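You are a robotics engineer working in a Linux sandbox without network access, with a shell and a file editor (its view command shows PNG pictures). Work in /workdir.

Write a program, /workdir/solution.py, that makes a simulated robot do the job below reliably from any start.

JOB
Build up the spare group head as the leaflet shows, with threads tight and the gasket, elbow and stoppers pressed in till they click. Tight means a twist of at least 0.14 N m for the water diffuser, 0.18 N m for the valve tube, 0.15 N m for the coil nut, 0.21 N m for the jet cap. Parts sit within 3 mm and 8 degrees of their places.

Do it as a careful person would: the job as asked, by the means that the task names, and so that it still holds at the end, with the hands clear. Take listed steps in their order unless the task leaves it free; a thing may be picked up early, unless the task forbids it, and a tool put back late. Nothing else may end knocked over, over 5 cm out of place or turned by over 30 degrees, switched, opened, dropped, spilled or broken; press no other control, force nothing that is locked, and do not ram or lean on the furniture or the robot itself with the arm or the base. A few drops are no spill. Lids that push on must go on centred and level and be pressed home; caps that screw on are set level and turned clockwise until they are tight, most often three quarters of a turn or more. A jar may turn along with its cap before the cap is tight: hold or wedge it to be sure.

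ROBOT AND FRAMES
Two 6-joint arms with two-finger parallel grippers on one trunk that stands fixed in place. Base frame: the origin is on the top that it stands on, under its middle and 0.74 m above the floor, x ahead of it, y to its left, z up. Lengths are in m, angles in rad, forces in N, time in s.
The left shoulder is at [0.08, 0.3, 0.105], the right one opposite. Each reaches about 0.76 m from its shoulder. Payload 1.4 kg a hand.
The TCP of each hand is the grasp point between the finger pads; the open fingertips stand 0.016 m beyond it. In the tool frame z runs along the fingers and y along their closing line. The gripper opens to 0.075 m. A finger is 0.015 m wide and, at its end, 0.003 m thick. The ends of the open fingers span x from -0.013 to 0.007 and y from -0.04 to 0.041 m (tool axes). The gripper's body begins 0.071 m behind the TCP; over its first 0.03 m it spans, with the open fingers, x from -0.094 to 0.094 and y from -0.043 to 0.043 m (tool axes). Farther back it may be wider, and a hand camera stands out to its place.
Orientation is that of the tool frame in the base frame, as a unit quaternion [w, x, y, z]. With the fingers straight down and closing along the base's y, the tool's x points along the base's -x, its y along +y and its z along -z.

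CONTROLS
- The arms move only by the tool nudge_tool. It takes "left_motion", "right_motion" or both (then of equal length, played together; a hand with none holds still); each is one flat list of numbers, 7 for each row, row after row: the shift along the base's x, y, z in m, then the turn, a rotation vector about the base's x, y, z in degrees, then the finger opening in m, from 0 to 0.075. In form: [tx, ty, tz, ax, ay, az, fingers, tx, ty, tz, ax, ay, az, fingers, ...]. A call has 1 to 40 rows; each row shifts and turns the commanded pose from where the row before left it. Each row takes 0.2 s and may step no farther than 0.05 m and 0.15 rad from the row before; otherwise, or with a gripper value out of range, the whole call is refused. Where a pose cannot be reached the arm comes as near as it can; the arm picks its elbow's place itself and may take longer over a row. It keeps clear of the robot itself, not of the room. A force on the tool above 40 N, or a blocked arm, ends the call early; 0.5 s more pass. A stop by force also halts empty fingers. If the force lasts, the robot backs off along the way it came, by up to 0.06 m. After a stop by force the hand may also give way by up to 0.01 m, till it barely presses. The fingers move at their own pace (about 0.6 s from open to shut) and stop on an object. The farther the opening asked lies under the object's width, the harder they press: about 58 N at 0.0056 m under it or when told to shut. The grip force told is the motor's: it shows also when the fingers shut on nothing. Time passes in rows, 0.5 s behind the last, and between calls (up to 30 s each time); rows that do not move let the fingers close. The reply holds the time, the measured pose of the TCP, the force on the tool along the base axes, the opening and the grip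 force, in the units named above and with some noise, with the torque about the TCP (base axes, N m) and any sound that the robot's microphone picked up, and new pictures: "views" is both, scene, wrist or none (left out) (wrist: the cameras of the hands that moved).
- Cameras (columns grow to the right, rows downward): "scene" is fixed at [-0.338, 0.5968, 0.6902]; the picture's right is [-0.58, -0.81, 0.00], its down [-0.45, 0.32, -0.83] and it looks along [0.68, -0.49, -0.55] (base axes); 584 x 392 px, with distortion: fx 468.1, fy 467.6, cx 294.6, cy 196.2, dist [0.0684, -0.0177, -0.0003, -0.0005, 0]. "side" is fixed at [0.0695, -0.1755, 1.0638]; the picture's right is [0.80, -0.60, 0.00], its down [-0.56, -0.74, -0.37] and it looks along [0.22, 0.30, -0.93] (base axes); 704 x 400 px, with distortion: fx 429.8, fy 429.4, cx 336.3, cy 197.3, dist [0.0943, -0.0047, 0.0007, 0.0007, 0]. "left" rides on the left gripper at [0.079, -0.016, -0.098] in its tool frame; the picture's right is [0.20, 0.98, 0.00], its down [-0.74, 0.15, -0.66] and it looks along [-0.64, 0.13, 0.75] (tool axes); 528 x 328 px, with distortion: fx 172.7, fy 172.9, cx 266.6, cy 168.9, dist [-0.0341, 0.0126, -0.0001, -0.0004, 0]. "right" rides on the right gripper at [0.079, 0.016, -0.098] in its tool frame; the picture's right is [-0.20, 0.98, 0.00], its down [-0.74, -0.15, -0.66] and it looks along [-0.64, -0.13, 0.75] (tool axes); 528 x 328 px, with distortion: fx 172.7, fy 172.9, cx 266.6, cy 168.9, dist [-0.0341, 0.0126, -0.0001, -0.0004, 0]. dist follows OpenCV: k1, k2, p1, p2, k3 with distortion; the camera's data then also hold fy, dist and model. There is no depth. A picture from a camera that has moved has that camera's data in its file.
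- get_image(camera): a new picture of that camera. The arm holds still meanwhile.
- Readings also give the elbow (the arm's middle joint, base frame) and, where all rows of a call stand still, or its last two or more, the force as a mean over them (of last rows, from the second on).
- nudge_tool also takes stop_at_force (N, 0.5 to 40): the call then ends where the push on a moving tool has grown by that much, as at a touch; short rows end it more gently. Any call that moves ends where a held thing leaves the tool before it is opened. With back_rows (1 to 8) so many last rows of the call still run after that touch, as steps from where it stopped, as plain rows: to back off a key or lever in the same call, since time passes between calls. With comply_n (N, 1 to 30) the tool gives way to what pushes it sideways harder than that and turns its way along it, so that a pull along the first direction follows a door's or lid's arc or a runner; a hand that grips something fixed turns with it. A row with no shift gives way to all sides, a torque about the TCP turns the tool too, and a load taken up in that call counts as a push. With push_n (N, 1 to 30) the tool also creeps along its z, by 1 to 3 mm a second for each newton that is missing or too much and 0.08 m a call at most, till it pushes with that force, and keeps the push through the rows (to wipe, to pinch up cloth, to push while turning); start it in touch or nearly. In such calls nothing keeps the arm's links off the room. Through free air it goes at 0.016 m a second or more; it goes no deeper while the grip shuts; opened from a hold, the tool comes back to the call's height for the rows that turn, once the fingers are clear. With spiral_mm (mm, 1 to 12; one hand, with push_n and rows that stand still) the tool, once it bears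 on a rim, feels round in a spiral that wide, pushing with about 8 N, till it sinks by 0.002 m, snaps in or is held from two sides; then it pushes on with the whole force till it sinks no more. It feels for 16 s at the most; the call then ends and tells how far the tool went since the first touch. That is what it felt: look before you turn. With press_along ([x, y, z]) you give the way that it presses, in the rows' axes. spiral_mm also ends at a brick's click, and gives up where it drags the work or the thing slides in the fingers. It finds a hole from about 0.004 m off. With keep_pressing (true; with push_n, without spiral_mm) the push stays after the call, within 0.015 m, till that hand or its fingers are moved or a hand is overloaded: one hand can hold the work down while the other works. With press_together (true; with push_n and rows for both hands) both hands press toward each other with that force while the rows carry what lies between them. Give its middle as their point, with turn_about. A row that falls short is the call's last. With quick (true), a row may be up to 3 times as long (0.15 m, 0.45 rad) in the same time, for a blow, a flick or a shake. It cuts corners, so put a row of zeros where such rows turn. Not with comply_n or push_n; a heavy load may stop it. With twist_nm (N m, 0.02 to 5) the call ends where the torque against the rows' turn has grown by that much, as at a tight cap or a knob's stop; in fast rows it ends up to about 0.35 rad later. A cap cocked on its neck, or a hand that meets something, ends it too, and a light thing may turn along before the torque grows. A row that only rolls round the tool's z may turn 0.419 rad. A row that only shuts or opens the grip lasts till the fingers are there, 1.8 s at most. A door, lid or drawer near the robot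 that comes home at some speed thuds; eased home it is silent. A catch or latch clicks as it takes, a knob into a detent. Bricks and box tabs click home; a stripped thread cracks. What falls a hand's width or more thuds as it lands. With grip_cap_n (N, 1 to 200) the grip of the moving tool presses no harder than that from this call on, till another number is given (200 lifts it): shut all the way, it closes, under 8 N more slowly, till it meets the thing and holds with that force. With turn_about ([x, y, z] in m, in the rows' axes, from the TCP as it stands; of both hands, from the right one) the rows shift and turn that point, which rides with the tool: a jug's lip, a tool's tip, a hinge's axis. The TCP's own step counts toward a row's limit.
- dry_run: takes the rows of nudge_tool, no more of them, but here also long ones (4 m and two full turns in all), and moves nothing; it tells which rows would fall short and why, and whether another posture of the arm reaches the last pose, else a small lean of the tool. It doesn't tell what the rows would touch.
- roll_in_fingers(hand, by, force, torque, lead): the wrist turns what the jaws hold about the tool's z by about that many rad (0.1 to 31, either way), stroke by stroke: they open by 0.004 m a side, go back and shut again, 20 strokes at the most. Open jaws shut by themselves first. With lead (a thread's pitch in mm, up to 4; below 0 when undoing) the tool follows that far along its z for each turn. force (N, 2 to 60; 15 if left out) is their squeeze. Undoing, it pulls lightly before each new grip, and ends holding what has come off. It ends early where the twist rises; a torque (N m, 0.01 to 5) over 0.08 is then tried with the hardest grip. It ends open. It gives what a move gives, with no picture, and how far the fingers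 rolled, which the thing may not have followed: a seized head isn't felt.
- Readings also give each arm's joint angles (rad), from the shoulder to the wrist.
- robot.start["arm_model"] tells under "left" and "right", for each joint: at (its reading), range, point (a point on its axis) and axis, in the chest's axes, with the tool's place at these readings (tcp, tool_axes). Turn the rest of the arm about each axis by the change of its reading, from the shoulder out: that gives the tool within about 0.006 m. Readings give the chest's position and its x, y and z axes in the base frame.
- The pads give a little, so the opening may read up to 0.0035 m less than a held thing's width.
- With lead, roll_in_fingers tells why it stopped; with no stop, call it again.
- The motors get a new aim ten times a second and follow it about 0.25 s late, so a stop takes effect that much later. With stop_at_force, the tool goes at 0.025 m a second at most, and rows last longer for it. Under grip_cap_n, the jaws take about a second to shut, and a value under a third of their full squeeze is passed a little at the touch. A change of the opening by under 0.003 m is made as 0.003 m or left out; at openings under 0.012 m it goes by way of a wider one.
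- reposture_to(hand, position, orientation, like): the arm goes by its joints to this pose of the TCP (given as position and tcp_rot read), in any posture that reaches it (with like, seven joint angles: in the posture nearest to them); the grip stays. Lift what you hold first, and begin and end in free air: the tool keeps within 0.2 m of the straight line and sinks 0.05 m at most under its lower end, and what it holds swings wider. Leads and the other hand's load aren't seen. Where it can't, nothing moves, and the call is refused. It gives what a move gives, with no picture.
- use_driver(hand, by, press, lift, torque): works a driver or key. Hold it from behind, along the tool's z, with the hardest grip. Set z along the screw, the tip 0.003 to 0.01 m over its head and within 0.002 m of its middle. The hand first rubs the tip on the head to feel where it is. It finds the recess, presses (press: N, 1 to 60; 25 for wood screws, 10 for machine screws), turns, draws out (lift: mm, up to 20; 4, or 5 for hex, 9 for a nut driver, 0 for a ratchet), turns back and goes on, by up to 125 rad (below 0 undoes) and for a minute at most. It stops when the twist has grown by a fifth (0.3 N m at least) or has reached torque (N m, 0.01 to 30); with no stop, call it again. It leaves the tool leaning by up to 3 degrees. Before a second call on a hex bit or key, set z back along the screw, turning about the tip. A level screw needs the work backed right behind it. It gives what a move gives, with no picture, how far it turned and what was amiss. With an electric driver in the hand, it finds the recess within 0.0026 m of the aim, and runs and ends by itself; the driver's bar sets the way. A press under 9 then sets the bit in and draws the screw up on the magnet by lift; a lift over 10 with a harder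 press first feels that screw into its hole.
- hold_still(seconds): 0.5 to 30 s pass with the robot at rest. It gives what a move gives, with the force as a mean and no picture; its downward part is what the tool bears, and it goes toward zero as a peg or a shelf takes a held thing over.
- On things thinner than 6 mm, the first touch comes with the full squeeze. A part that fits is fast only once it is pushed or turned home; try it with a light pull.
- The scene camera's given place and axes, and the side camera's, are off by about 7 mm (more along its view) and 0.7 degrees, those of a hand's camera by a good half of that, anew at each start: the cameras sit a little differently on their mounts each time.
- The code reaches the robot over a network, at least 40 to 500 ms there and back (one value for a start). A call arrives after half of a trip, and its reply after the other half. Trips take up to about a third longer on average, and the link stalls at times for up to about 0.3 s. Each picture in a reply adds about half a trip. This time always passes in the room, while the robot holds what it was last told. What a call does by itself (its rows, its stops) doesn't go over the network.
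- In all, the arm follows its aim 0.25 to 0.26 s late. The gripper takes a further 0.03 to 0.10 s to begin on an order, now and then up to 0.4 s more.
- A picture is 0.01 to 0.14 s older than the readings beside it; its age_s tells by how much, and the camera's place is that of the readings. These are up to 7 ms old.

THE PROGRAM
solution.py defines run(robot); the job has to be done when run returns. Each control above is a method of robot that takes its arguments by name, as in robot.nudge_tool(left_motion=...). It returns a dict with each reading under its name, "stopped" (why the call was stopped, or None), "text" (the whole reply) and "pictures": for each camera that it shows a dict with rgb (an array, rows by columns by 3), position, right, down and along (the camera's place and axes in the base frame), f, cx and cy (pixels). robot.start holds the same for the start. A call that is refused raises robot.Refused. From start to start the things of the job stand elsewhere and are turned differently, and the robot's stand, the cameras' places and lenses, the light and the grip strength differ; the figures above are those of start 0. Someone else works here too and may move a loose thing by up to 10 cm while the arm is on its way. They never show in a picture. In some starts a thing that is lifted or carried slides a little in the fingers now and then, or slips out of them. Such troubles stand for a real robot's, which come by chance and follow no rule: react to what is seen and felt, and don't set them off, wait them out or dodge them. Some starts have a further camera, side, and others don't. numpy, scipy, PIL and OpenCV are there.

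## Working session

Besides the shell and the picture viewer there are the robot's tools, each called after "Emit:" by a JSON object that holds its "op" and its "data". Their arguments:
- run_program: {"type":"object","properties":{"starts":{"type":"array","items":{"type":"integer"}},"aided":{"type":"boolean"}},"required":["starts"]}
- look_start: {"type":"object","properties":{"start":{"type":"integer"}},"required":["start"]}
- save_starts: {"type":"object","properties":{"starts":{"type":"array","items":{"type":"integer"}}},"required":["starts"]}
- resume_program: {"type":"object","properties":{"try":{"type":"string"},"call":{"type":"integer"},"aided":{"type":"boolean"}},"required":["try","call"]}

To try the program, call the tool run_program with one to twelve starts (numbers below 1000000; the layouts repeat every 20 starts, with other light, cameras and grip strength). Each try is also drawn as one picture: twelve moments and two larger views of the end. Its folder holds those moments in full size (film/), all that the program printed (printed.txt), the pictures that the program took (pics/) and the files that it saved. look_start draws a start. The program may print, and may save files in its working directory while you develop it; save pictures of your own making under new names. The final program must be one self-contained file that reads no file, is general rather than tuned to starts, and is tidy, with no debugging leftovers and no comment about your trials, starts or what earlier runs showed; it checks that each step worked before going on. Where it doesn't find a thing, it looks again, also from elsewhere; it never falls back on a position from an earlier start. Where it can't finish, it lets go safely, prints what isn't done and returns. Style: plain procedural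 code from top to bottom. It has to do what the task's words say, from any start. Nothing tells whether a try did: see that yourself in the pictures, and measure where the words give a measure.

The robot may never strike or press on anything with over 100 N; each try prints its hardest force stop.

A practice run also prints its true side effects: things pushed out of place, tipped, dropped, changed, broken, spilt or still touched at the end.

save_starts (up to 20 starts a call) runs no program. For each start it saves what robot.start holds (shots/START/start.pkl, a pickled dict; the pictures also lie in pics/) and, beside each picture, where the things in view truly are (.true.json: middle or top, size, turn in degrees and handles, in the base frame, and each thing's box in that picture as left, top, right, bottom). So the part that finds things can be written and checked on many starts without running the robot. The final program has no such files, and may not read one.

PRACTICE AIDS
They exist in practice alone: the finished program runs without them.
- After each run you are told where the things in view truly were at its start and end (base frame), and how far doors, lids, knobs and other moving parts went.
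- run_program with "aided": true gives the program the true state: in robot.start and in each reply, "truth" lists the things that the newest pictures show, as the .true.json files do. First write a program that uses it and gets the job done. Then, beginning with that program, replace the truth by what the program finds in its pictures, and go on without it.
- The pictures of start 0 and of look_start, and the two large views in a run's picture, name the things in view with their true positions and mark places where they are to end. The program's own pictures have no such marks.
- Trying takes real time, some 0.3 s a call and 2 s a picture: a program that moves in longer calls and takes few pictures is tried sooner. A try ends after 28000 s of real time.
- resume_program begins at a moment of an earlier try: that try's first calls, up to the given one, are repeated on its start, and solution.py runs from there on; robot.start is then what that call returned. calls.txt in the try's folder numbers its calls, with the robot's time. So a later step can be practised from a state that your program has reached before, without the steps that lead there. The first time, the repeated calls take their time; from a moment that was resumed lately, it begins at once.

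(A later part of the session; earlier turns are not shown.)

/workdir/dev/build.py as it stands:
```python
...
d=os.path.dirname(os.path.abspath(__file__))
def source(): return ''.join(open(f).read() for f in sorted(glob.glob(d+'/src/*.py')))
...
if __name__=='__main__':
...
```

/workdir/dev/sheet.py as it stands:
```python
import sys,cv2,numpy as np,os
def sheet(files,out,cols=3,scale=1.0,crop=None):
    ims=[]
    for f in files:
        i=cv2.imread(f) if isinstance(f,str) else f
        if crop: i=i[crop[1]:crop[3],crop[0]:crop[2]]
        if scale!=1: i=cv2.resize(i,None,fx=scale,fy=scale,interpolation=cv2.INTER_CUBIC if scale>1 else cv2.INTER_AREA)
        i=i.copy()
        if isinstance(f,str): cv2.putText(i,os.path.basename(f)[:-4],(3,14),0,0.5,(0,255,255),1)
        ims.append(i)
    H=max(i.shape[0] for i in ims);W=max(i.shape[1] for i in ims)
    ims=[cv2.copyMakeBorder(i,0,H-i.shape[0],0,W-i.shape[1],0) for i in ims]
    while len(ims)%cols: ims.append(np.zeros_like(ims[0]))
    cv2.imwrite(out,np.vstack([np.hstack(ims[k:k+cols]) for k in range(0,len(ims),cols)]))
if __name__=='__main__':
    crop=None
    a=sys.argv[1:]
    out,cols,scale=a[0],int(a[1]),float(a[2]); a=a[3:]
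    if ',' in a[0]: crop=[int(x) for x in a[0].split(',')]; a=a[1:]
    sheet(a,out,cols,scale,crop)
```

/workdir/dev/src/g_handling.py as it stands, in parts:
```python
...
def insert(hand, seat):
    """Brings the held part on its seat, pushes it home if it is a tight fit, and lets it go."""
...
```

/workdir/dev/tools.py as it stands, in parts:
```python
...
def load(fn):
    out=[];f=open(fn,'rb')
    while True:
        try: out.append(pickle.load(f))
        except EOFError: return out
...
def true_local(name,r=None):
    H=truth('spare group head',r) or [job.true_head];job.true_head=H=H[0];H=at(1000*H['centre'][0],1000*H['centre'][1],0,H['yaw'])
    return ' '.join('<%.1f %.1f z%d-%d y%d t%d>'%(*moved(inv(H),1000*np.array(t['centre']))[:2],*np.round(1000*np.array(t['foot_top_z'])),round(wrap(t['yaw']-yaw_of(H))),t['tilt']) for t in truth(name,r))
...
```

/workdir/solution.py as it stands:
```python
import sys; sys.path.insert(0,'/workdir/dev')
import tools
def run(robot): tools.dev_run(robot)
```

```bash
cd /workdir; python dev/build.py; cp dev/sol.py dev/sol_v1.py; for s in 6 10 11 12 13 14; do echo "== $s"; grep -E "^(TROUBLE|FAILED|DONE|END)|leant|left the tool|heard|  found again|  candidate" runs/045_start$s/notes.txt | grep -v "snap\|click" | sed 's/  */ /g' | cut -c1-150; done
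```

```text
2039 lines
== 6
DONE water diffuser <-72.5 -0.2 z44-56 y-169 t0>
DONE shower cup <-72.5 -0.2 z40-60 y131 t0>
DONE blue gasket <-72.5 -0.2 z41-50 y132 t0>
 candidate [377. 60. 5.] 0.28 <-154.4 -410.0 z0-22 y-106 t0>
 candidate [373. 98. 5.] 0.20 <-154.4 -410.0 z0-22 y-106 t0>
 candidate [377. 125. 5.] 0.25 <-154.4 -410.0 z0-22 y-106 t0>
 candidate [273. 206. 11.] 0.31 <-154.4 -410.0 z0-22 y-106 t0>
 candidate [ 237. -234. 11.] 0.41 <-154.4 -410.0 z0-22 y-106 t0>
 candidate [270. 248. 11.] 0.25 <-154.4 -410.0 z0-22 y-106 t0>
 candidate [ 192. -417. 0.] 0.57 <-154.4 -410.0 z0-22 y-106 t0>
DONE flow jet <61.6 2.1 z43-70 y94 t44>
TROUBLE 310 the jet strainer does not go on <59.3 4.8 z61-85 y-172 t3>
TROUBLE 336 the jet strainer does not go on <76.6 -4.0 z55-77 y-170 t1>
DONE jet strainer <64.3 0.4 z48-70 y131 t0>
DONE copper ring <63.1 -0.3 z48-50 y-100 t0>
DONE jet cap <64.3 0.4 z50-76 y-79 t0>
DONE valve seal <7.3 0.1 z48-51 y-179 t0>
DONE valve plunger <7.0 -0.8 z48-76 y64 t0>
DONE valve tube <8.2 -0.1 z51-120 y-101 t0>
DONE solenoid coil <7.7 -6.2 z61-97 y5 t0>
DONE coil washer <8.0 -1.1 z97-99 y-39 t0>
DONE coil nut <8.2 -0.1 z98-108 y-85 t0>
DONE drain elbow <7.9 6.2 z110-131 y0 t0>
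TROUBLE 919 the red stopper does not go on <103.4 30.3 z43-65 y-44 t3>
TROUBLE 941 the red stopper does not go on <103.1 29.3 z43-65 y-42 t4>
DONE red stopper <109.0 31.9 z37-57 y58 t0>
TROUBLE 1014 the red stopper does not go on <109.0 31.9 z37-57 y58 t0>
DONE red stopper <109.0 31.9 z37-57 y58 t0>
END 1037 2145.4 []
== 10
DONE water diffuser <-71.7 0.1 z44-56 y163 t0>
DONE shower cup <-72.3 -0.7 z40-60 y133 t0>
DONE blue gasket <-71.7 0.1 z41-50 y115 t0>
DONE flow jet <63.9 -0.1 z40-62 y177 t0>
DONE jet strainer <63.1 0.6 z48-70 y138 t0>
DONE copper ring <63.9 -0.1 z48-50 y61 t0>
DONE jet cap <64.5 0.7 z50-76 y166 t0>
DONE valve seal <7.8 -0.0 z48-51 y174 t0>
DONE valve plunger <7.0 0.6 z48-76 y-131 t0>
DONE valve tube <7.8 -0.0 z51-120 y-123 t0>
DONE solenoid coil <8.2 -4.3 z61-97 y6 t0>
DONE coil washer <7.0 0.6 z97-99 y-109 t0>
DONE coil nut <8.5 0.7 z98-108 y-114 t0>
DONE drain elbow <8.6 7.1 z110-131 y-1 t0>
DONE red stopper <-247.2 -338.2 z0-20 y2 t0>
DONE red stopper <109.2 -31.6 z37-57 y73 t0>
END 753 1339.5 []
== 11
DONE water diffuser <-72.3 -0.6 z44-56 y-140 t0>
 #97 nudge_tool: stopped in row 6 (left hand): the held thing left the tool; the commanded pose is now the measured one
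TROUBLE 97 stopped in row 6 (left hand): the held thing left the tool; the commanded pose is now the measured one <3.0 296.9 z6-26 y-83 t0>
 candidate [254. 443. 6.] 0.94 <3.0 296.9 z6-26 y-83 t0>
DONE shower cup <-73.3 -0.7 z40-60 y-178 t0>
DONE blue gasket <-72.3 -0.6 z41-50 y-180 t0>
DONE flow jet <63.4 -0.4 z40-62 y-142 t0>
DONE jet strainer <63.4 -0.4 z48-70 y-32 t0>
DONE copper ring <63.4 -0.4 z48-50 y-31 t0>
DONE jet cap <64.3 0.7 z50-76 y156 t0>
DONE valve seal <8.1 -0.2 z48-51 y-147 t0>
DONE valve plunger <7.0 0.7 z48-76 y166 t0>
DONE valve tube <8.1 -0.2 z51-120 y167 t0>
DONE solenoid coil <8.6 -5.1 z61-97 y6 t0>
DONE coil washer <8.1 -0.2 z97-99 y-61 t0>
DONE coil nut <8.1 -0.2 z98-108 y-83 t0>
DONE drain elbow <8.3 6.9 z110-131 y-2 t0>
DONE red stopper <81.3 -314.2 z6-26 y32 t0>
DONE red stopper <108.9 -31.8 z37-57 y55 t0>
END 728 1513.1 []
== 12
DONE water diffuser <-72.5 -0.5 z44-56 y-71 t0>
DONE shower cup <-72.5 -0.5 z40-60 y172 t0>
DONE blue gasket <-72.5 -0.5 z41-50 y-120 t0>
DONE flow jet <63.9 1.0 z40-62 y140 t0>
DONE jet strainer <63.9 1.0 z48-70 y-11 t0>
TROUBLE 230 the right arm fell short <61.4 4.3 z46-61 y34 t22>
DONE copper ring <63.9 1.0 z48-50 y36 t0>
TROUBLE 279 the right arm fell short <63.9 1.0 z54-80 y-80 t0>
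DONE jet cap <63.9 1.0 z50-76 y-46 t0>
DONE valve seal <7.8 0.1 z48-51 y-110 t1>
DONE valve plunger <7.7 1.5 z48-76 y-121 t0>
DONE valve tube <7.8 0.1 z51-120 y-81 t0>
DONE solenoid coil <7.6 -4.9 z61-97 y6 t0>
DONE coil washer <7.0 0.7 z97-99 y-12 t0>
DONE coil nut <7.8 0.1 z98-108 y-34 t0>
TROUBLE 693 the drain elbow is not where it was <213.4 -75.0 z6-27 y-39 t0>
 candidate [335. -72. 7.] 0.79 <213.4 -75.0 z6-27 y-39 t0>
DONE drain elbow <8.5 7.3 z110-131 y-1 t0>
DONE red stopper <388.2 -223.0 z0-20 y-117 t0>
DONE red stopper <109.1 -30.5 z37-57 y-86 t0>
END 795 1539.2 []
== 13
DONE water diffuser <-71.3 0.5 z44-56 y45 t0>
DONE shower cup <-71.3 0.5 z40-60 y25 t0>
DONE blue gasket <-71.3 0.5 z41-50 y-38 t0>
DONE flow jet <64.4 0.3 z40-62 y-103 t0>
DONE jet strainer <64.3 -0.7 z48-70 y50 t0>
DONE copper ring <64.4 0.3 z48-50 y28 t0>
DONE jet cap <64.3 -0.7 z50-76 y82 t0>
DONE valve seal <8.1 0.2 z48-51 y25 t0>
DONE valve plunger <9.1 0.1 z48-76 y104 t0>
DONE valve tube <8.1 0.2 z51-120 y95 t0>
DONE solenoid coil <8.5 -4.9 z61-97 y6 t0>
DONE coil washer <8.1 0.2 z97-99 y118 t0>
DONE coil nut <8.1 0.2 z98-108 y99 t0>
DONE drain elbow <7.8 7.2 z110-131 y1 t0>
DONE red stopper <-12.2 362.3 z6-26 y-72 t0>
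DONE red stopper <109.2 -32.6 z37-57 y16 t0>
END 713 1206.7 []
== 14
DONE water diffuser <-71.4 0.7 z44-56 y41 t0>
DONE shower cup <-71.6 -0.3 z40-60 y0 t0>
DONE blue gasket <-71.4 0.7 z41-50 y-73 t0>
DONE flow jet <63.5 0.3 z40-62 y-122 t0>
DONE jet strainer <64.4 -0.9 z48-70 y134 t0>
DONE copper ring <64.5 0.1 z48-50 y59 t0>
DONE jet cap <64.5 0.1 z50-76 y153 t0>
DONE valve seal <8.1 0.0 z48-51 y19 t0>
DONE valve plunger <8.2 1.0 z48-76 y-164 t0>
DONE valve tube <8.1 0.0 z51-120 y71 t0>
DONE solenoid coil <8.6 -4.1 z61-97 y6 t0>
DONE coil washer <7.9 -1.0 z97-99 y98 t0>
DONE coil nut <8.1 0.0 z98-108 y103 t0>
DONE drain elbow <7.9 7.1 z110-131 y1 t0>
DONE red stopper <-70.4 419.7 z6-26 y-90 t0>
DONE red stopper <108.8 -32.5 z37-57 y87 t0>
END 708 1370.6 []
```

```bash
cd /workdir; awk '/^STEP flow jet/{p=1} /^STEP copper/{p=0} p' runs/045_start6/notes.txt | grep -v "   obs\|  low [0-9]" | sed 's/  */ /g' | cut -c1-170; python - <<'E'
import sys; sys.path.insert(0,'/workdir/dev')
from tools import *
L=load('/workdir/runs/045_start6/log.pkl');last=None
for n,nm,kw,r in L:
    if n>240:
        job.reply=r
        try: s=true_local('flow jet',r)
        except Exception: continue
        if s and s!=last and n<420: print(n,s)
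        last=s or last
print(last)
E
```

```text
STEP flow jet 194 clock 341.8 16:56:55
 candidate [377. 60. 5.] 0.28 <-154.4 -410.0 z0-22 y-106 t0>
 candidate [373. 98. 5.] 0.20 <-154.4 -410.0 z0-22 y-106 t0>
 candidate [377. 125. 5.] 0.25 <-154.4 -410.0 z0-22 y-106 t0>
 candidate [273. 206. 11.] 0.31 <-154.4 -410.0 z0-22 y-106 t0>
 candidate [ 237. -234. 11.] 0.41 <-154.4 -410.0 z0-22 y-106 t0>
 candidate [270. 248. 11.] 0.25 <-154.4 -410.0 z0-22 y-106 t0>
 candidate [ 192. -417. 0.] 0.57 <-154.4 -410.0 z0-22 y-106 t0>
 found flow jet [ 192. -417. 11.] tilt 0 merit 0.57
 plan 255 right cost 1.6 lean 0 direct
 pick m0.17 n66 err [-5.3 -2.3 0.3] yaw 115 tilt 0.0/0
 gripped 261 10.3 38.1 [-0. -0. -0.1]
 low m0.04 n36 err [-4.3 -2.7 0.4] yaw 117 tilt 0.1/3
 held [ 0. -3.5]:0.36 m0.19 n36 err [-3.8 -2.3 0.4] yaw 117 tilt 0.3/3
 held [-0.5 -0. ]:0.27 m0.26 n40 err [-6.6 4.7 -0.3] yaw 117 tilt 0.2/2
 held [-0.5 -0. ]:0.10 m0.09 n40 err [-8.1 4.9 -2. ] yaw 117 tilt 1.1/2
 over 269 <65.4 -3.0 z60-82 y93 t1>
 held up 274 [-0.5 0.8 3.4] lag 6.4 <65.7 -2.1 z48-70 y94 t1>
 open 276 <61.6 2.1 z43-70 y94 t44>
 hue [0.73]
 insp 2 m0.11 n0 err [-4.4 2.5 -3. ] yaw 117 tilt 0.0/44
 inspect [0.1 0.09 0.1 0.1 0.11 0.1 0.09 0.09 0.09 0.09 0.09 0.09 0.08 0.07] <61.6 2.1 z43-70 y94 t44>
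 hue [0.56]
 insp -2 m0.14 n0 err [-4.4 2.6 -7. ] yaw 117 tilt 0.0/44
 insp -2 m0.14 n0 err [-4.4 2.6 -7. ] yaw 117 tilt 0.0/44
 inspect [0.14 0.12 0.13 0.12 0.12 0.1 0.08 0.06 0.05 0.05 0.05 0.05 0.04 0.03] <61.6 2.1 z43-70 y94 t44>
 elsewhere [(array([378., -83., 5.]), np.float64(0.32)), (array([377., -77., 5.]), np.float64(0.3))]
DONE flow jet <61.6 2.1 z43-70 y94 t44>
STEP jet strainer 280 clock 683.8 17:02:25
 plan 280 right cost 1.5 lean 5 direct
 pick m0.48 n59 err [-2.6 -0.5 -0.7] yaw -66 tilt 0.1/0
 gripped 289 14.8 21.8 [ 0.7 0.3 -0.9]
 low m0.40 n38 err [-2.8 0.3 -0.8] yaw -66 tilt 0.3/0
 held [0.5 0. ]:0.42 m0.40 n38 err [-2.3 -0.5 -0.7] yaw -66 tilt 0.2/0
 held [0.5 0. ]:0.40 m0.38 n38 err [-7.6 5. 0.7] yaw -66 tilt 0.1/2
 held [1. 0.]:0.26 m0.20 n38 err [-7.1 4.8 0.9] yaw -66 tilt 0.5/1
 over 297 <63.3 0.6 z67-89 y-173 t1>
 held up 298 [ 0. -0.1 18. ] lag 5.0 <63.3 0.6 z67-89 y-173 t1>
 held up 300 [-1.9 -0.2 15.2] lag 6.2 <60.7 2.4 z64-87 y-172 t2>
 held up 302 [-3. 0.6 12.6] lag 7.6 <59.0 3.9 z61-84 y-172 t3>
 held up 303 [-2.9 0.5 12.4] lag 7.4 <59.0 3.9 z61-84 y-172 t3>
 held up 304 [-2.9 0.6 12.7] lag 7.7 <59.0 3.9 z61-84 y-172 t3>
 held up 305 [-3. 0.8 12.5] lag 7.5 <59.0 3.9 z61-84 y-172 t3>
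 held up 306 [-3. 0.7 12.5] lag 7.5 <59.0 3.9 z61-84 y-172 t4>
 held up 307 [-2.7 1.1 12.6] lag 7.6 <59.0 3.9 z61-84 y-172 t3>
 held up 308 [-2.9 1. 12.5] lag 7.5 <59.0 3.9 z61-84 y-172 t3>
 held up 309 [-3. 1.2 12.5] lag 7.5 <59.3 4.8 z61-84 y-172 t3>
TROUBLE 310 the jet strainer does not go on <59.3 4.8 z61-85 y-172 t3>
 held [2. 0.]:0.34 m0.14 n38 err [-5.9 3.2 -0.4] yaw -67 tilt 0.2/2
 held [-0.5 -0. ]:0.20 m0.20 n34 err [-6.6 4.7 -0.5] yaw -67 tilt 0.6/3
 over 319 <62.8 -1.3 z66-89 y-172 t4>
 held up 321 [-0.1 0.1 16.6] lag 7.6 <62.8 -1.3 z65-89 y-171 t5>
 held up 322 [ 0.1 0.4 16.3] lag 7.2 <63.1 -0.3 z65-89 y-172 t7>
 held up 323 [ 0.5 0.5 16.3] lag 7.2 <64.0 -0.6 z65-89 y-172 t8>
 held up 324 [ 0.6 -0. 16. ] lag 6.9 <64.0 -0.6 z64-89 y-172 t10>
 held up 327 [7.6 0.9 6.6] lag 5.8 <73.7 -3.2 z54-80 y-171 t12>
 held up 328 [7.6 0.7 6.4] lag 5.5 <72.7 -2.9 z54-80 y-171 t12>
 held up 329 [7.7 0.6 6.5] lag 5.6 <72.7 -2.9 z54-80 y-172 t12>
 held up 330 [ 7.4 -1.3 6.1] lag 5.2 <71.9 -5.8 z54-80 y-172 t12>
 held up 331 [ 7.6 -2.7 6. ] lag 5.1 <71.7 -6.8 z54-80 y-172 t11>
 held up 332 [ 7.9 -3.1 5.9] lag 5.0 <71.4 -7.8 z54-79 y-172 t11>
 held up 334 [ 5.5 -8. 4.5] lag 7.3 <67.2 -11.8 z53-78 y-171 t11>
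 held up 335 [ 9.1 -2.4 4.7] lag 7.7 <72.4 -8.0 z55-77 y-170 t3>
TROUBLE 336 the jet strainer does not go on <76.6 -4.0 z55-77 y-170 t1>
 held [-0.5 -0. ]:0.42 m0.38 n34 err [-4.7 4.3 -1.8] yaw -69 tilt 0.3/1
 open 349 <15.2 -105.5 z0-22 y156 t0>
 plan 350 left cost 0.5 lean 0 direct
 pick m0.34 n55 err [-7.2 1.6 -0.2] yaw -68 tilt 0.0/0
 gripped 360 14.8 21.2 [ 0.2 -0.3 1.1]
 low m0.40 n35 err [-6.8 0.9 -1.1] yaw -68 tilt 0.0/0
 held [0. 0.]:0.44 m0.44 n35 err [-6.2 1. -1.3] yaw -68 tilt 0.1/0
 held [-0.5 0. ]:0.21 m0.21 n35 err [-5.8 3. -2.8] yaw -68 tilt 0.2/0
 held [ 0.5 -0. ]:0.20 m0.15 n35 err [-6.3 2.7 -2.7] yaw -69 tilt 0.4/0
 over 368 <64.8 2.3 z68-90 y130 t1>
 held up 371 [ 1.2 -0. 11.6] lag 6.6 <64.5 1.3 z62-84 y130 t1>
 held up 374 [ 0.3 -0.8 4.6] lag 7.7 <65.8 2.0 z55-77 y130 t0>
 held up 375 [ 1. -0.1 4.2] lag 7.2 <65.5 1.1 z55-77 y130 t1>
 held up 378 [ 0.4 -0.6 -2.3] lag 4.7 <64.3 0.4 z48-70 y130 t1>
 open 380 <64.3 0.4 z48-70 y131 t0>
 hue [0.78]
 insp -2 m0.23 n0 err [-7.3 3.8 -2. ] yaw -70 tilt 0.0/0
 inspect [0.23 0.22 0.21 0.18 0.14 0.16 0.19 0.19 0.19 0.18 0.14 0.14 0.14 0.13] <64.3 0.4 z48-70 y131 t0>
DONE jet strainer <64.3 0.4 z48-70 y131 t0>
241 <-154.4 -410.0 z0-22 y-106 t0>
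261 <-155.3 -409.8 z0-23 y-105 t3>
262 <-156.1 -408.5 z28-51 y-105 t3>
263 <64.2 -3.7 z76-98 y93 t2>
264 <64.0 -0.6 z72-94 y94 t2>
265 <62.8 -1.3 z57-79 y94 t2>
266 <64.7 -1.8 z62-84 y94 t2>
267 <64.5 -2.8 z62-85 y93 t2>
268 <65.4 -3.0 z63-85 y93 t1>
269 <65.4 -3.0 z60-82 y93 t1>
270 <65.4 -3.0 z57-79 y93 t1>
271 <65.4 -3.0 z54-76 y94 t2>
272 <65.7 -2.1 z48-70 y94 t1>
276 <61.6 2.1 z43-70 y94 t44>
293 <61.6 2.1 z43-70 y93 t46>
294 <61.6 2.1 z43-70 y93 t47>
296 <61.6 2.1 z43-70 y92 t48>
299 <62.4 0.9 z44-69 y84 t58>
300 <62.4 0.9 z44-69 y84 t57>
301 <62.4 0.9 z44-69 y87 t57>
302 <62.4 0.9 z44-69 y86 t57>
303 <62.4 0.9 z44-69 y87 t57>
304 <62.4 0.9 z44-69 y88 t57>
305 <62.6 1.9 z44-69 y89 t57>
306 <62.6 1.9 z44-69 y90 t57>
307 <62.6 1.9 z44-69 y92 t57>
309 <62.6 1.9 z44-69 y94 t57>
310 <62.6 1.9 z44-69 y94 t56>
312 <62.6 1.9 z44-69 y93 t56>
318 <62.6 1.9 z44-69 y92 t56>
320 <62.6 1.9 z44-69 y92 t57>
322 <62.6 1.9 z44-69 y94 t57>
323 <62.6 1.9 z44-69 y95 t57>
324 <62.6 1.9 z44-69 y92 t57>
325 <61.6 2.1 z43-69 y108 t26>
326 <61.6 2.1 z42-69 y109 t23>
327 <61.6 2.1 z42-69 y109 t22>
328 <61.1 0.2 z39-65 y118 t17>
330 <61.1 0.2 z39-65 y117 t17>
331 <61.1 0.2 z39-65 y118 t17>
332 <61.4 1.2 z39-65 y119 t17>
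333 <62.4 0.9 z40-65 y121 t17>
335 <63.3 0.6 z40-63 y121 t7>
336 <63.1 -0.3 z40-62 y120 t0>
371 <63.1 -0.3 z40-62 y120 t1>
372 <64.5 1.3 z40-64 y112 t12>
373 <64.3 0.4 z40-64 y113 t8>
375 <64.3 0.4 z40-63 y112 t7>
376 <64.3 0.4 z40-62 y114 t0>
405 <63.1 -0.3 z40-62 y113 t0>
<63.1 -0.3 z40-62 y113 t0>
```

```bash
cd /workdir; ls runs/045_start6/*.png; cp runs/045_start6/dbg_*flow_jet.png /tmp/z.png
```

```text
runs/045_start6/dbg_1036_red_stopper.png
runs/045_start6/dbg_131_water_diffuser.png
runs/045_start6/dbg_158_shower_cup.png
runs/045_start6/dbg_194_blue_gasket.png
runs/045_start6/dbg_280_flow_jet.png
runs/045_start6/dbg_381_jet_strainer.png
runs/045_start6/dbg_426_copper_ring.png
runs/045_start6/dbg_521_jet_cap.png
runs/045_start6/dbg_589_valve_seal.png
runs/045_start6/dbg_617_valve_plunger.png
runs/045_start6/dbg_687_valve_tube.png
runs/045_start6/dbg_724_solenoid_coil.png
runs/045_start6/dbg_755_coil_washer.png
runs/045_start6/dbg_854_coil_nut.png
runs/045_start6/dbg_887_drain_elbow.png
runs/045_start6/dbg_985_red_stopper.png
runs/045_start6/film.png
```

View /tmp/z.png

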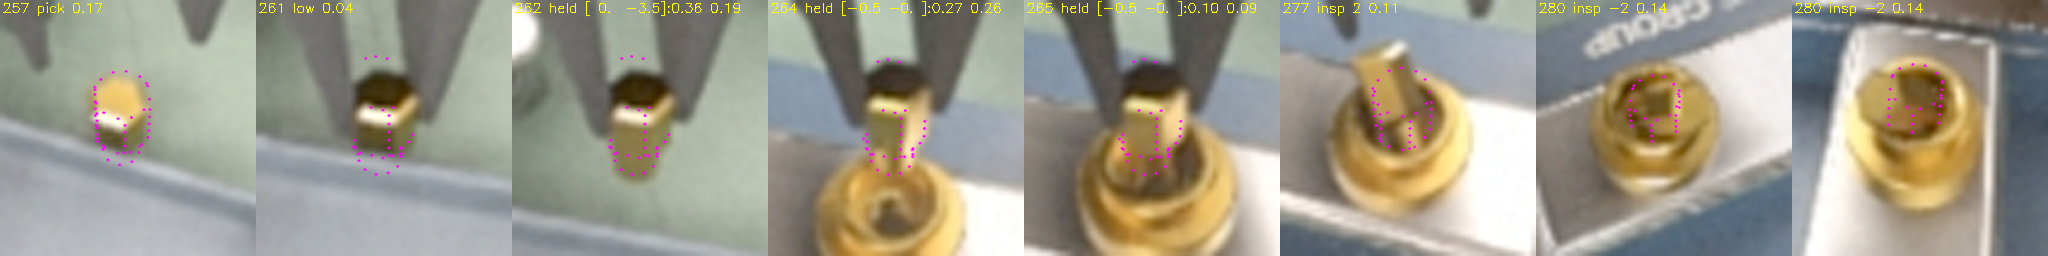

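```bash
cd /workdir; awk '/^STEP red/{p=1} p' runs/045_start6/notes.txt | grep -v "   obs\|  low [0-9]" | sed 's/  */ /g' | cut -c1-150; grep -h "out of reach" runs/045_start*/notes.txt | cut -c1-260; grep -B6 "TROUBLE 230\|TROUBLE 279" runs/045_start12/notes.txt | cut -c1-150
```

```text
STEP red stopper 887 clock 1801.3 17:33:02
 plan 887 right cost 13.7 lean 20 direct
 pick m0.56 n63 err [-4.4 0.8 -1. ] yaw 28 tilt 0.1/0
 gripped 897 15.6 57.7 [-0. -0.1 -0.6]
 low m0.37 n42 err [-3.2 0.9 -0.4] yaw 28 tilt 0.1/0
 held [0.5 0. ]:0.38 m0.37 n42 err [-1.9 0.7 -0.4] yaw 28 tilt 0.3/1
 held [-0.5 -0. ]:0.24 m0.22 n42 err [-10.7 8.2 2.1] yaw 28 tilt 0.3/1
 held [0. 0.]:0.18 m0.18 n41 err [-8.9 7.4 1.4] yaw 28 tilt 0.6/1
 over 905 <111.4 33.3 z51-72 y-47 t1>
 held up 905 [ 1.6 0.4 15.5] lag 5.5 <111.4 33.3 z51-72 y-47 t1>
 held up 906 [ 0.8 0.6 15.4] lag 5.4 <110.4 33.6 z51-72 y-47 t1>
 held up 908 [ 0.8 1.8 14.2] lag 8.2 <110.7 34.5 z51-71 y-47 t1>
 held up 909 [-1.4 1.8 14.4] lag 8.4 <108.8 35.0 z51-71 y-47 t2>
 held up 911 [-6.5 -1.1 7.3] lag 5.2 <102.2 33.7 z44-64 y-46 t2>
 held up 912 [-5.8 -0.8 7.7] lag 5.6 <102.5 34.7 z44-64 y-46 t2>
 held up 913 [-3.5 0.3 7.6] lag 5.6 <105.6 34.9 z44-64 y-46 t1>
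 held up 914 [-3.2 0.2 7.7] lag 5.6 <105.6 34.9 z44-64 y-46 t1>
 held up 915 [-3.1 0.1 7.5] lag 5.5 <105.4 33.9 z44-64 y-46 t2>
 held up 916 [-3. -1.4 7.2] lag 5.2 <105.1 32.9 z43-65 y-46 t3>
 held up 917 [-3.8 -3.3 7.6] lag 5.5 <103.6 31.2 z43-65 y-45 t3>
 held up 918 [-4.3 -3.5 7.3] lag 5.2 <103.4 30.3 z43-65 y-45 t3>
TROUBLE 919 the red stopper does not go on <103.4 30.3 z43-65 y-44 t3>
 held [0. 0.]:0.23 m0.23 n39 err [-6.3 4.9 1.7] yaw 26 tilt 0.4/2
 held [0.5 0. ]:0.15 m0.15 n39 err [-7.6 5.6 1.4] yaw 26 tilt 1.4/2
 over 928 <112.6 34.0 z51-72 y-45 t2>
 held up 929 [ 1.3 1.8 14.6] lag 8.7 <112.6 34.0 z52-72 y-45 t2>
 held up 930 [ 0.8 1.4 14.3] lag 8.4 <111.4 33.3 z51-72 y-45 t2>
 held up 931 [-1.3 0.5 13.9] lag 7.9 <109.2 32.9 z51-71 y-45 t2>
 held up 933 [-7.2 -6.2 7.2] lag 5.0 <100.7 27.9 z44-65 y-43 t4>
 held up 934 [-7.1 -6.2 7.2] lag 5.0 <100.7 27.9 z43-65 y-43 t4>
 held up 935 [-7.1 -6.1 7.2] lag 5.0 <100.7 27.9 z43-65 y-43 t4>
 held up 936 [-7. -6. 7.2] lag 5.0 <100.7 27.9 z43-65 y-43 t4>
 held up 937 [-6.9 -6.2 7.3] lag 5.1 <100.7 27.9 z43-65 y-43 t4>
 held up 938 [-6.9 -6.1 7.2] lag 5.0 <100.7 27.9 z43-65 y-43 t4>
 held up 939 [-6.8 -6. 7.3] lag 5.1 <100.7 27.9 z43-65 y-43 t4>
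 held up 940 [-6.8 -5.9 7.2] lag 5.1 <100.7 27.9 z43-65 y-42 t4>
TROUBLE 941 the red stopper does not go on <103.1 29.3 z43-65 y-42 t4>
 held [1. 0.]:0.35 m0.27 n39 err [-9.3 4.9 1.7] yaw 24 tilt 0.1/4
 open 954 <69.6 85.9 z0-20 y1 t0>
 plan 955 left cost 11.7 lean 10 direct
 pick m0.63 n50 err [-8.9 5.3 0.4] yaw 23 tilt 0.0/0
 gripped 962 15.6 58.1 [ 0.9 0.4 -0.4]
 low m0.46 n25 err [-9.7 6.4 0.3] yaw 23 tilt 0.2/0
 held [ 0. -0.]:0.43 m0.43 n25 err [-9.1 6.3 0.9] yaw 23 tilt 0.5/1
 held [-0.5 0. ]:0.33 m0.32 n25 err [-6.8 6.8 -1.3] yaw 23 tilt 0.3/1
 held [ 0. -0.]:0.38 m0.38 n25 err [-7.7 5.4 -1. ] yaw 23 tilt 0.6/1
 over 968 <110.2 32.6 z48-68 y58 t1>
 held up 971 [ 0.3 -0.4 5.3] lag 7.3 <110.2 32.6 z44-64 y59 t1>
 held up 974 [-0.3 -0.6 -0.7] lag 7.0 <109.2 32.9 z38-58 y58 t1>
 push 975 [-0.6 -0.2 -0.9] [ 0. -1.2 6.6] <109.2 32.9 z38-58 y58 t1>
 push 976 [ 0. -0. -1.3] [-1.5 -1.1 7.5] <109.2 32.9 z38-58 y58 t1>
 push 977 [ 0.1 -0.1 -1.6] [-2.9 -1.2 9.4] <109.2 32.9 z38-58 y58 t1>
 push 978 [-0.2 -0.5 -1.8] [-1.6 -2.9 12.3] <109.2 32.9 z38-58 y58 t1>
 push 979 [-0.2 -0.4 -2.2] [-2.3 -3.3 14.4] <109.2 32.9 z38-58 y58 t1>
 push 980 [-0.4 -0.3 -2.4] [-3.1 -4.4 16.3] <109.2 32.9 z38-58 y58 t1>
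 push 981 [-0.5 -0.4 -2.8] [-3.8 -2.2 17.1] <109.2 32.9 z38-58 y58 t1>
 push 982 [-0.7 -0.4 -3.4] [-4.8 -2.8 19.8] <109.2 32.9 z38-58 y58 t1>
 #983 nudge_tool: heard: snap
 push 983 [-0.7 -0.7 -4.8] [-4.3 -3.5 22.7] <109.0 31.9 z37-57 y58 t1>
 open 985 <109.0 31.9 z37-57 y58 t0>
DONE red stopper <109.0 31.9 z37-57 y58 t0>
STEP red stopper 985 clock 2036.7 17:41:19
 plan 985 right cost 26.6 lean 35 direct
 pick m0.43 n71 err [-114.6 -426.9 -29.8] yaw -73 tilt 0.1/0
 gripped 996 15.2 58.1 [ 0.1 -0.3 0.1]
 low m0.41 n48 err [-115. -427.1 -29.9] yaw -73 tilt 0.0/0
 held [0. 0.]:0.44 m0.44 n48 err [-114.8 -428.2 1.4] yaw -73 tilt 0.1/0
 held [0.5 0. ]:0.30 m0.30 n48 err [ 10. -57.1 22.4] yaw -57 tilt 0.4/0
 held [1. 0.]:0.23 m0.20 n48 err [ 11.4 -56. 13.7] yaw -57 tilt 0.4/0
 over 1003 <109.0 31.9 z37-57 y58 t0>
 held up 1006 [ 0.1 -0.1 4.5] lag 6.5 <109.0 31.9 z37-57 y58 t0>
 held up 1007 [ 0.4 -0.2 4.2] lag 6.2 <109.0 31.9 z37-57 y58 t0>
 held up 1008 [0.9 0.5 4.5] lag 6.5 <109.0 31.9 z37-57 y58 t0>
 held up 1009 [1.1 0.4 4.7] lag 6.7 <109.0 31.9 z37-57 y58 t0>
 held up 1010 [1.1 0.1 4.5] lag 6.5 <109.0 31.9 z37-57 y58 t0>
 held up 1011 [ 1. -0.2 4.9] lag 6.9 <109.0 31.9 z37-57 y58 t0>
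 held up 1012 [ 1.4 -1.9 7.2] lag 9.2 <109.0 31.9 z37-57 y58 t0>
 held up 1013 [ 1.5 -1.2 7.4] lag 9.4 <109.0 31.9 z37-57 y58 t0>
TROUBLE 1014 the red stopper does not go on <109.0 31.9 z37-57 y58 t0>
 held [1. 0.]:0.33 m0.28 n48 err [ 10.2 -56. 24.1] yaw -57 tilt 0.1/0
 held [-0.5 -0. ]:0.10 m0.09 n48 err [ 8.2 -56.5 10.4] yaw -57 tilt 0.4/0
 over 1023 <109.0 31.9 z37-57 y58 t0>
 held up 1027 [ 0.8 -0.9 2. ] lag 8.0 <109.0 31.9 z37-57 y58 t0>
 push 1028 [-0. -0.2 1.4] [-3.1 -1.6 4.9] <109.0 31.9 z37-57 y58 t0>
 push 1029 [0.1 0.1 0.5] [-3.5 -2.7 6.1] <109.0 31.9 z37-57 y58 t0>
 push 1030 [-0.2 -0. 0.1] [-4.5 -2.4 6.3] <109.0 31.9 z37-57 y58 t0>
 push 1031 [-0.1 -0.2 -0.3] [-5.1 -1.4 8.4] <109.0 31.9 z37-57 y58 t0>
 push 1032 [-0. -0.2 -0.7] [-5.3 -1.9 9.9] <109.0 31.9 z37-57 y58 t0>
 push 1033 [-0.1 0. -1.1] [-5.3 -0.4 14. ] <109.0 31.9 z37-57 y58 t0>
 #1034 nudge_tool: heard: snap
 push 1034 [-0.9 -0.1 -2.1] [-4.8 -1. 16.6] <109.0 31.9 z37-57 y58 t0>
 open 1036 <109.0 31.9 z37-57 y58 t0>
DONE red stopper <109.0 31.9 z37-57 y58 t0>
END 1037 2145.4 []
  #230 nudge_tool: right hand out of reach, approached as far as the arm can: row 2 (row 2: joint 4 at its end (1 is at the shoulder); short by 0.003 m and 0.035 rad)
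  #233 nudge_tool: right hand out of reach, approached as far as the arm can: row 2 (row 2: joint 4 at its end (1 is at the shoulder); short by 0.007 m and 0.0 rad)
  #236 nudge_tool: right hand out of reach, approached as far as the arm can: row 2 (row 2: joint 4 at its end (1 is at the shoulder); short by 0.006 m and 0.017 rad)
  #239 nudge_tool: right hand out of reach, approached as far as the arm can: row 2 (row 2: joint 4 at its end (1 is at the shoulder); short by 0.007 m and 0.017 rad)
  #279 nudge_tool: right hand out of reach, approached as far as the arm can: row 8 (row 8: joint 4 at its end (1 is at the shoulder); short by 0.002 m and 0.105 rad)
  low 225 [-0.4  0.6 12.1] lag 4.5 [ 0.2 -0.5 -0.4] <61.8 0.1 z55-58 y35 t1>
  held up 225 [-0.4  0.6  9.1] lag 4.5 <61.8 0.1 z55-58 y35 t1>
  held up 226 [2.1 2.7 8.6] lag 4.2 <62.2 3.7 z55-57 y35 t0>
  tilts [ 0.33  0.24  0.15  0.14  0.15  0.18  0.27  0.32  0.33  0.27  0.19  0.09 -0.06 -0.19 -0.12] <62.2 3.7 z55-57 y35 t0>
  open 229 <61.4 4.3 z46-61 y34 t22>
  #230 nudge_tool: right hand out of reach, approached as far as the arm can: row 2 (row 2: joint 4 at its end (1 is at the shoulder); short by 0.003 
TROUBLE 230 the right arm fell short <61.4 4.3 z46-61 y34 t22>
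--
  low 274 [ 1.1 -1.7  3.4] lag 1.3 [0.  2.6 2.7] <63.9 1.0 z54-80 y-39 t0>
  low 275 [ 0.8 -1.4  3.1] lag 4.5 [1.2 1.9 3.7] <63.9 1.0 z54-80 y-39 t0>
  low 276 [-1.1 -0.1  3. ] lag 7.4 [ 0.8 -0.4  2.9] <63.9 1.0 z54-80 y-39 t0>
  held up 276 [-1.1 -0.1 -0. ] lag 7.4 <63.9 1.0 z54-80 y-39 t0>
  open 278 <63.9 1.0 z54-80 y-39 t0>
  #279 nudge_tool: right hand out of reach, approached as far as the arm can: row 8 (row 8: joint 4 at its end (1 is at the shoulder); short by 0.002 
TROUBLE 279 the right arm fell short <63.9 1.0 z54-80 y-80 t0>
```

```bash
cd /workdir; cp runs/045_start6/dbg_985_red_stopper.png /tmp/a.png; python -c "
import cv2,numpy as np
a=cv2.imread('runs/045_start6/dbg_985_red_stopper.png');b=cv2.imread('runs/045_start6/dbg_1036_red_stopper.png');w=max(a.shape[1],b.shape[1])
p=lambda i:cv2.copyMakeBorder(i,0,0,0,w-i.shape[1],0)
cv2.imwrite('/tmp/z.png',cv2.resize(np.vstack([p(a),p(b)]),None,fx=.75,fy=.75,interpolation=cv2.INTER_AREA))"
```

```text
(no output)
```

View /tmp/z.png

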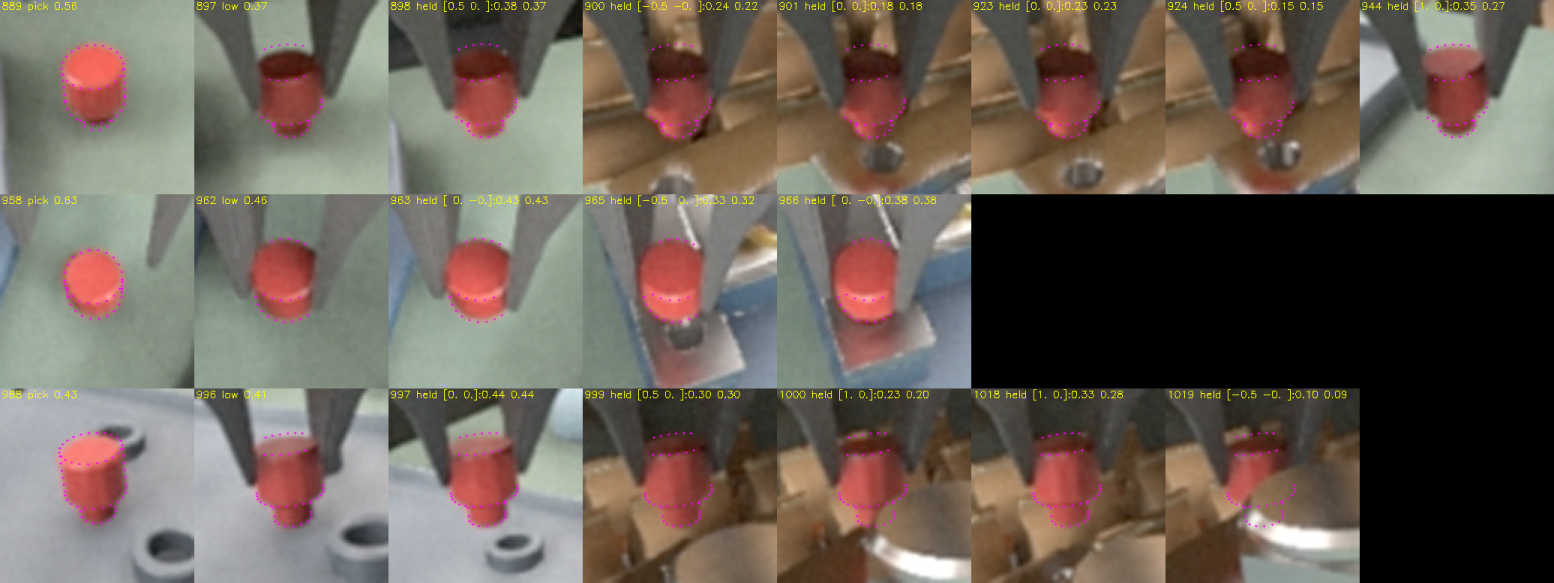

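```bash
cd /workdir; ls; ls dev dev/src; wc -l dev/src/*; cat dev/build.py
```

```text
dev
pics
runs
shots
solution.py
start0
dev:
__pycache__
ba.py
ba3.pkl
bigba.py
both.sh
build.py
cal.py
crops.py
devlib.py
ed.py
fing.pkl
fing.py
fing2.py
kin.py
lg.py
m1.py
m2.pkl
m2.py
m3.py
m4.py
m5.pkl
m5.py
n.sh
s.sh
sheet.py
sol.py
sol_dev.py
sol_v1.py
src
src_old1
src_old2
src_old3
src_old4
src_old5
t1.py
t10.py
t11.py
t12.py
t13.py
t14.py
t15.py
t16.py
t17.py
t18.py
t19.py
t2.py
t20.py
t21.py
t22.py
t23.py
t24.py
t25.py
t26.py
t27.py
t28.py
t29.py
t3.py
t30.py
t31.py
t32.py
t33.py
t34.py
t35.py
t36.py
t37.py
t38.py
t39.py
t4.py
t40.py
t41.py
t42.py
t5.py
t6.py
t7.py
t8.py
t9.py
tools.py
vis.py

dev/src:
a_geometry.py
b_things.py
c_arms.py
d_pictures.py
e_room.py
f_survey.py
f_tracing.py
g_handling.py
h_job.py
  190 dev/src/a_geometry.py
   87 dev/src/b_things.py
  237 dev/src/c_arms.py
  286 dev/src/d_pictures.py
  160 dev/src/e_room.py
  173 dev/src/f_survey.py
  268 dev/src/f_tracing.py
  527 dev/src/g_handling.py
  135 dev/src/h_job.py
 2063 total
import glob,os,sys,re
d=os.path.dirname(os.path.abspath(__file__))
def source(): return ''.join(open(f).read() for f in sorted(glob.glob(d+'/src/*.py')))
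def final():
    s=''.join(l for l in source().splitlines(True) if not l.rstrip().endswith('#dev'))
    s=re.sub(r'\n+(# -{20,})',r'\n\n\n\1',s)
    return s.rstrip('\n')+'\n'
if __name__=='__main__':
    s=final();compile(s,'solution.py','exec');open(sys.argv[1] if len(sys.argv)>1 else d+'/sol.py','w').write(s);print(s.count('\n'),'lines')
```

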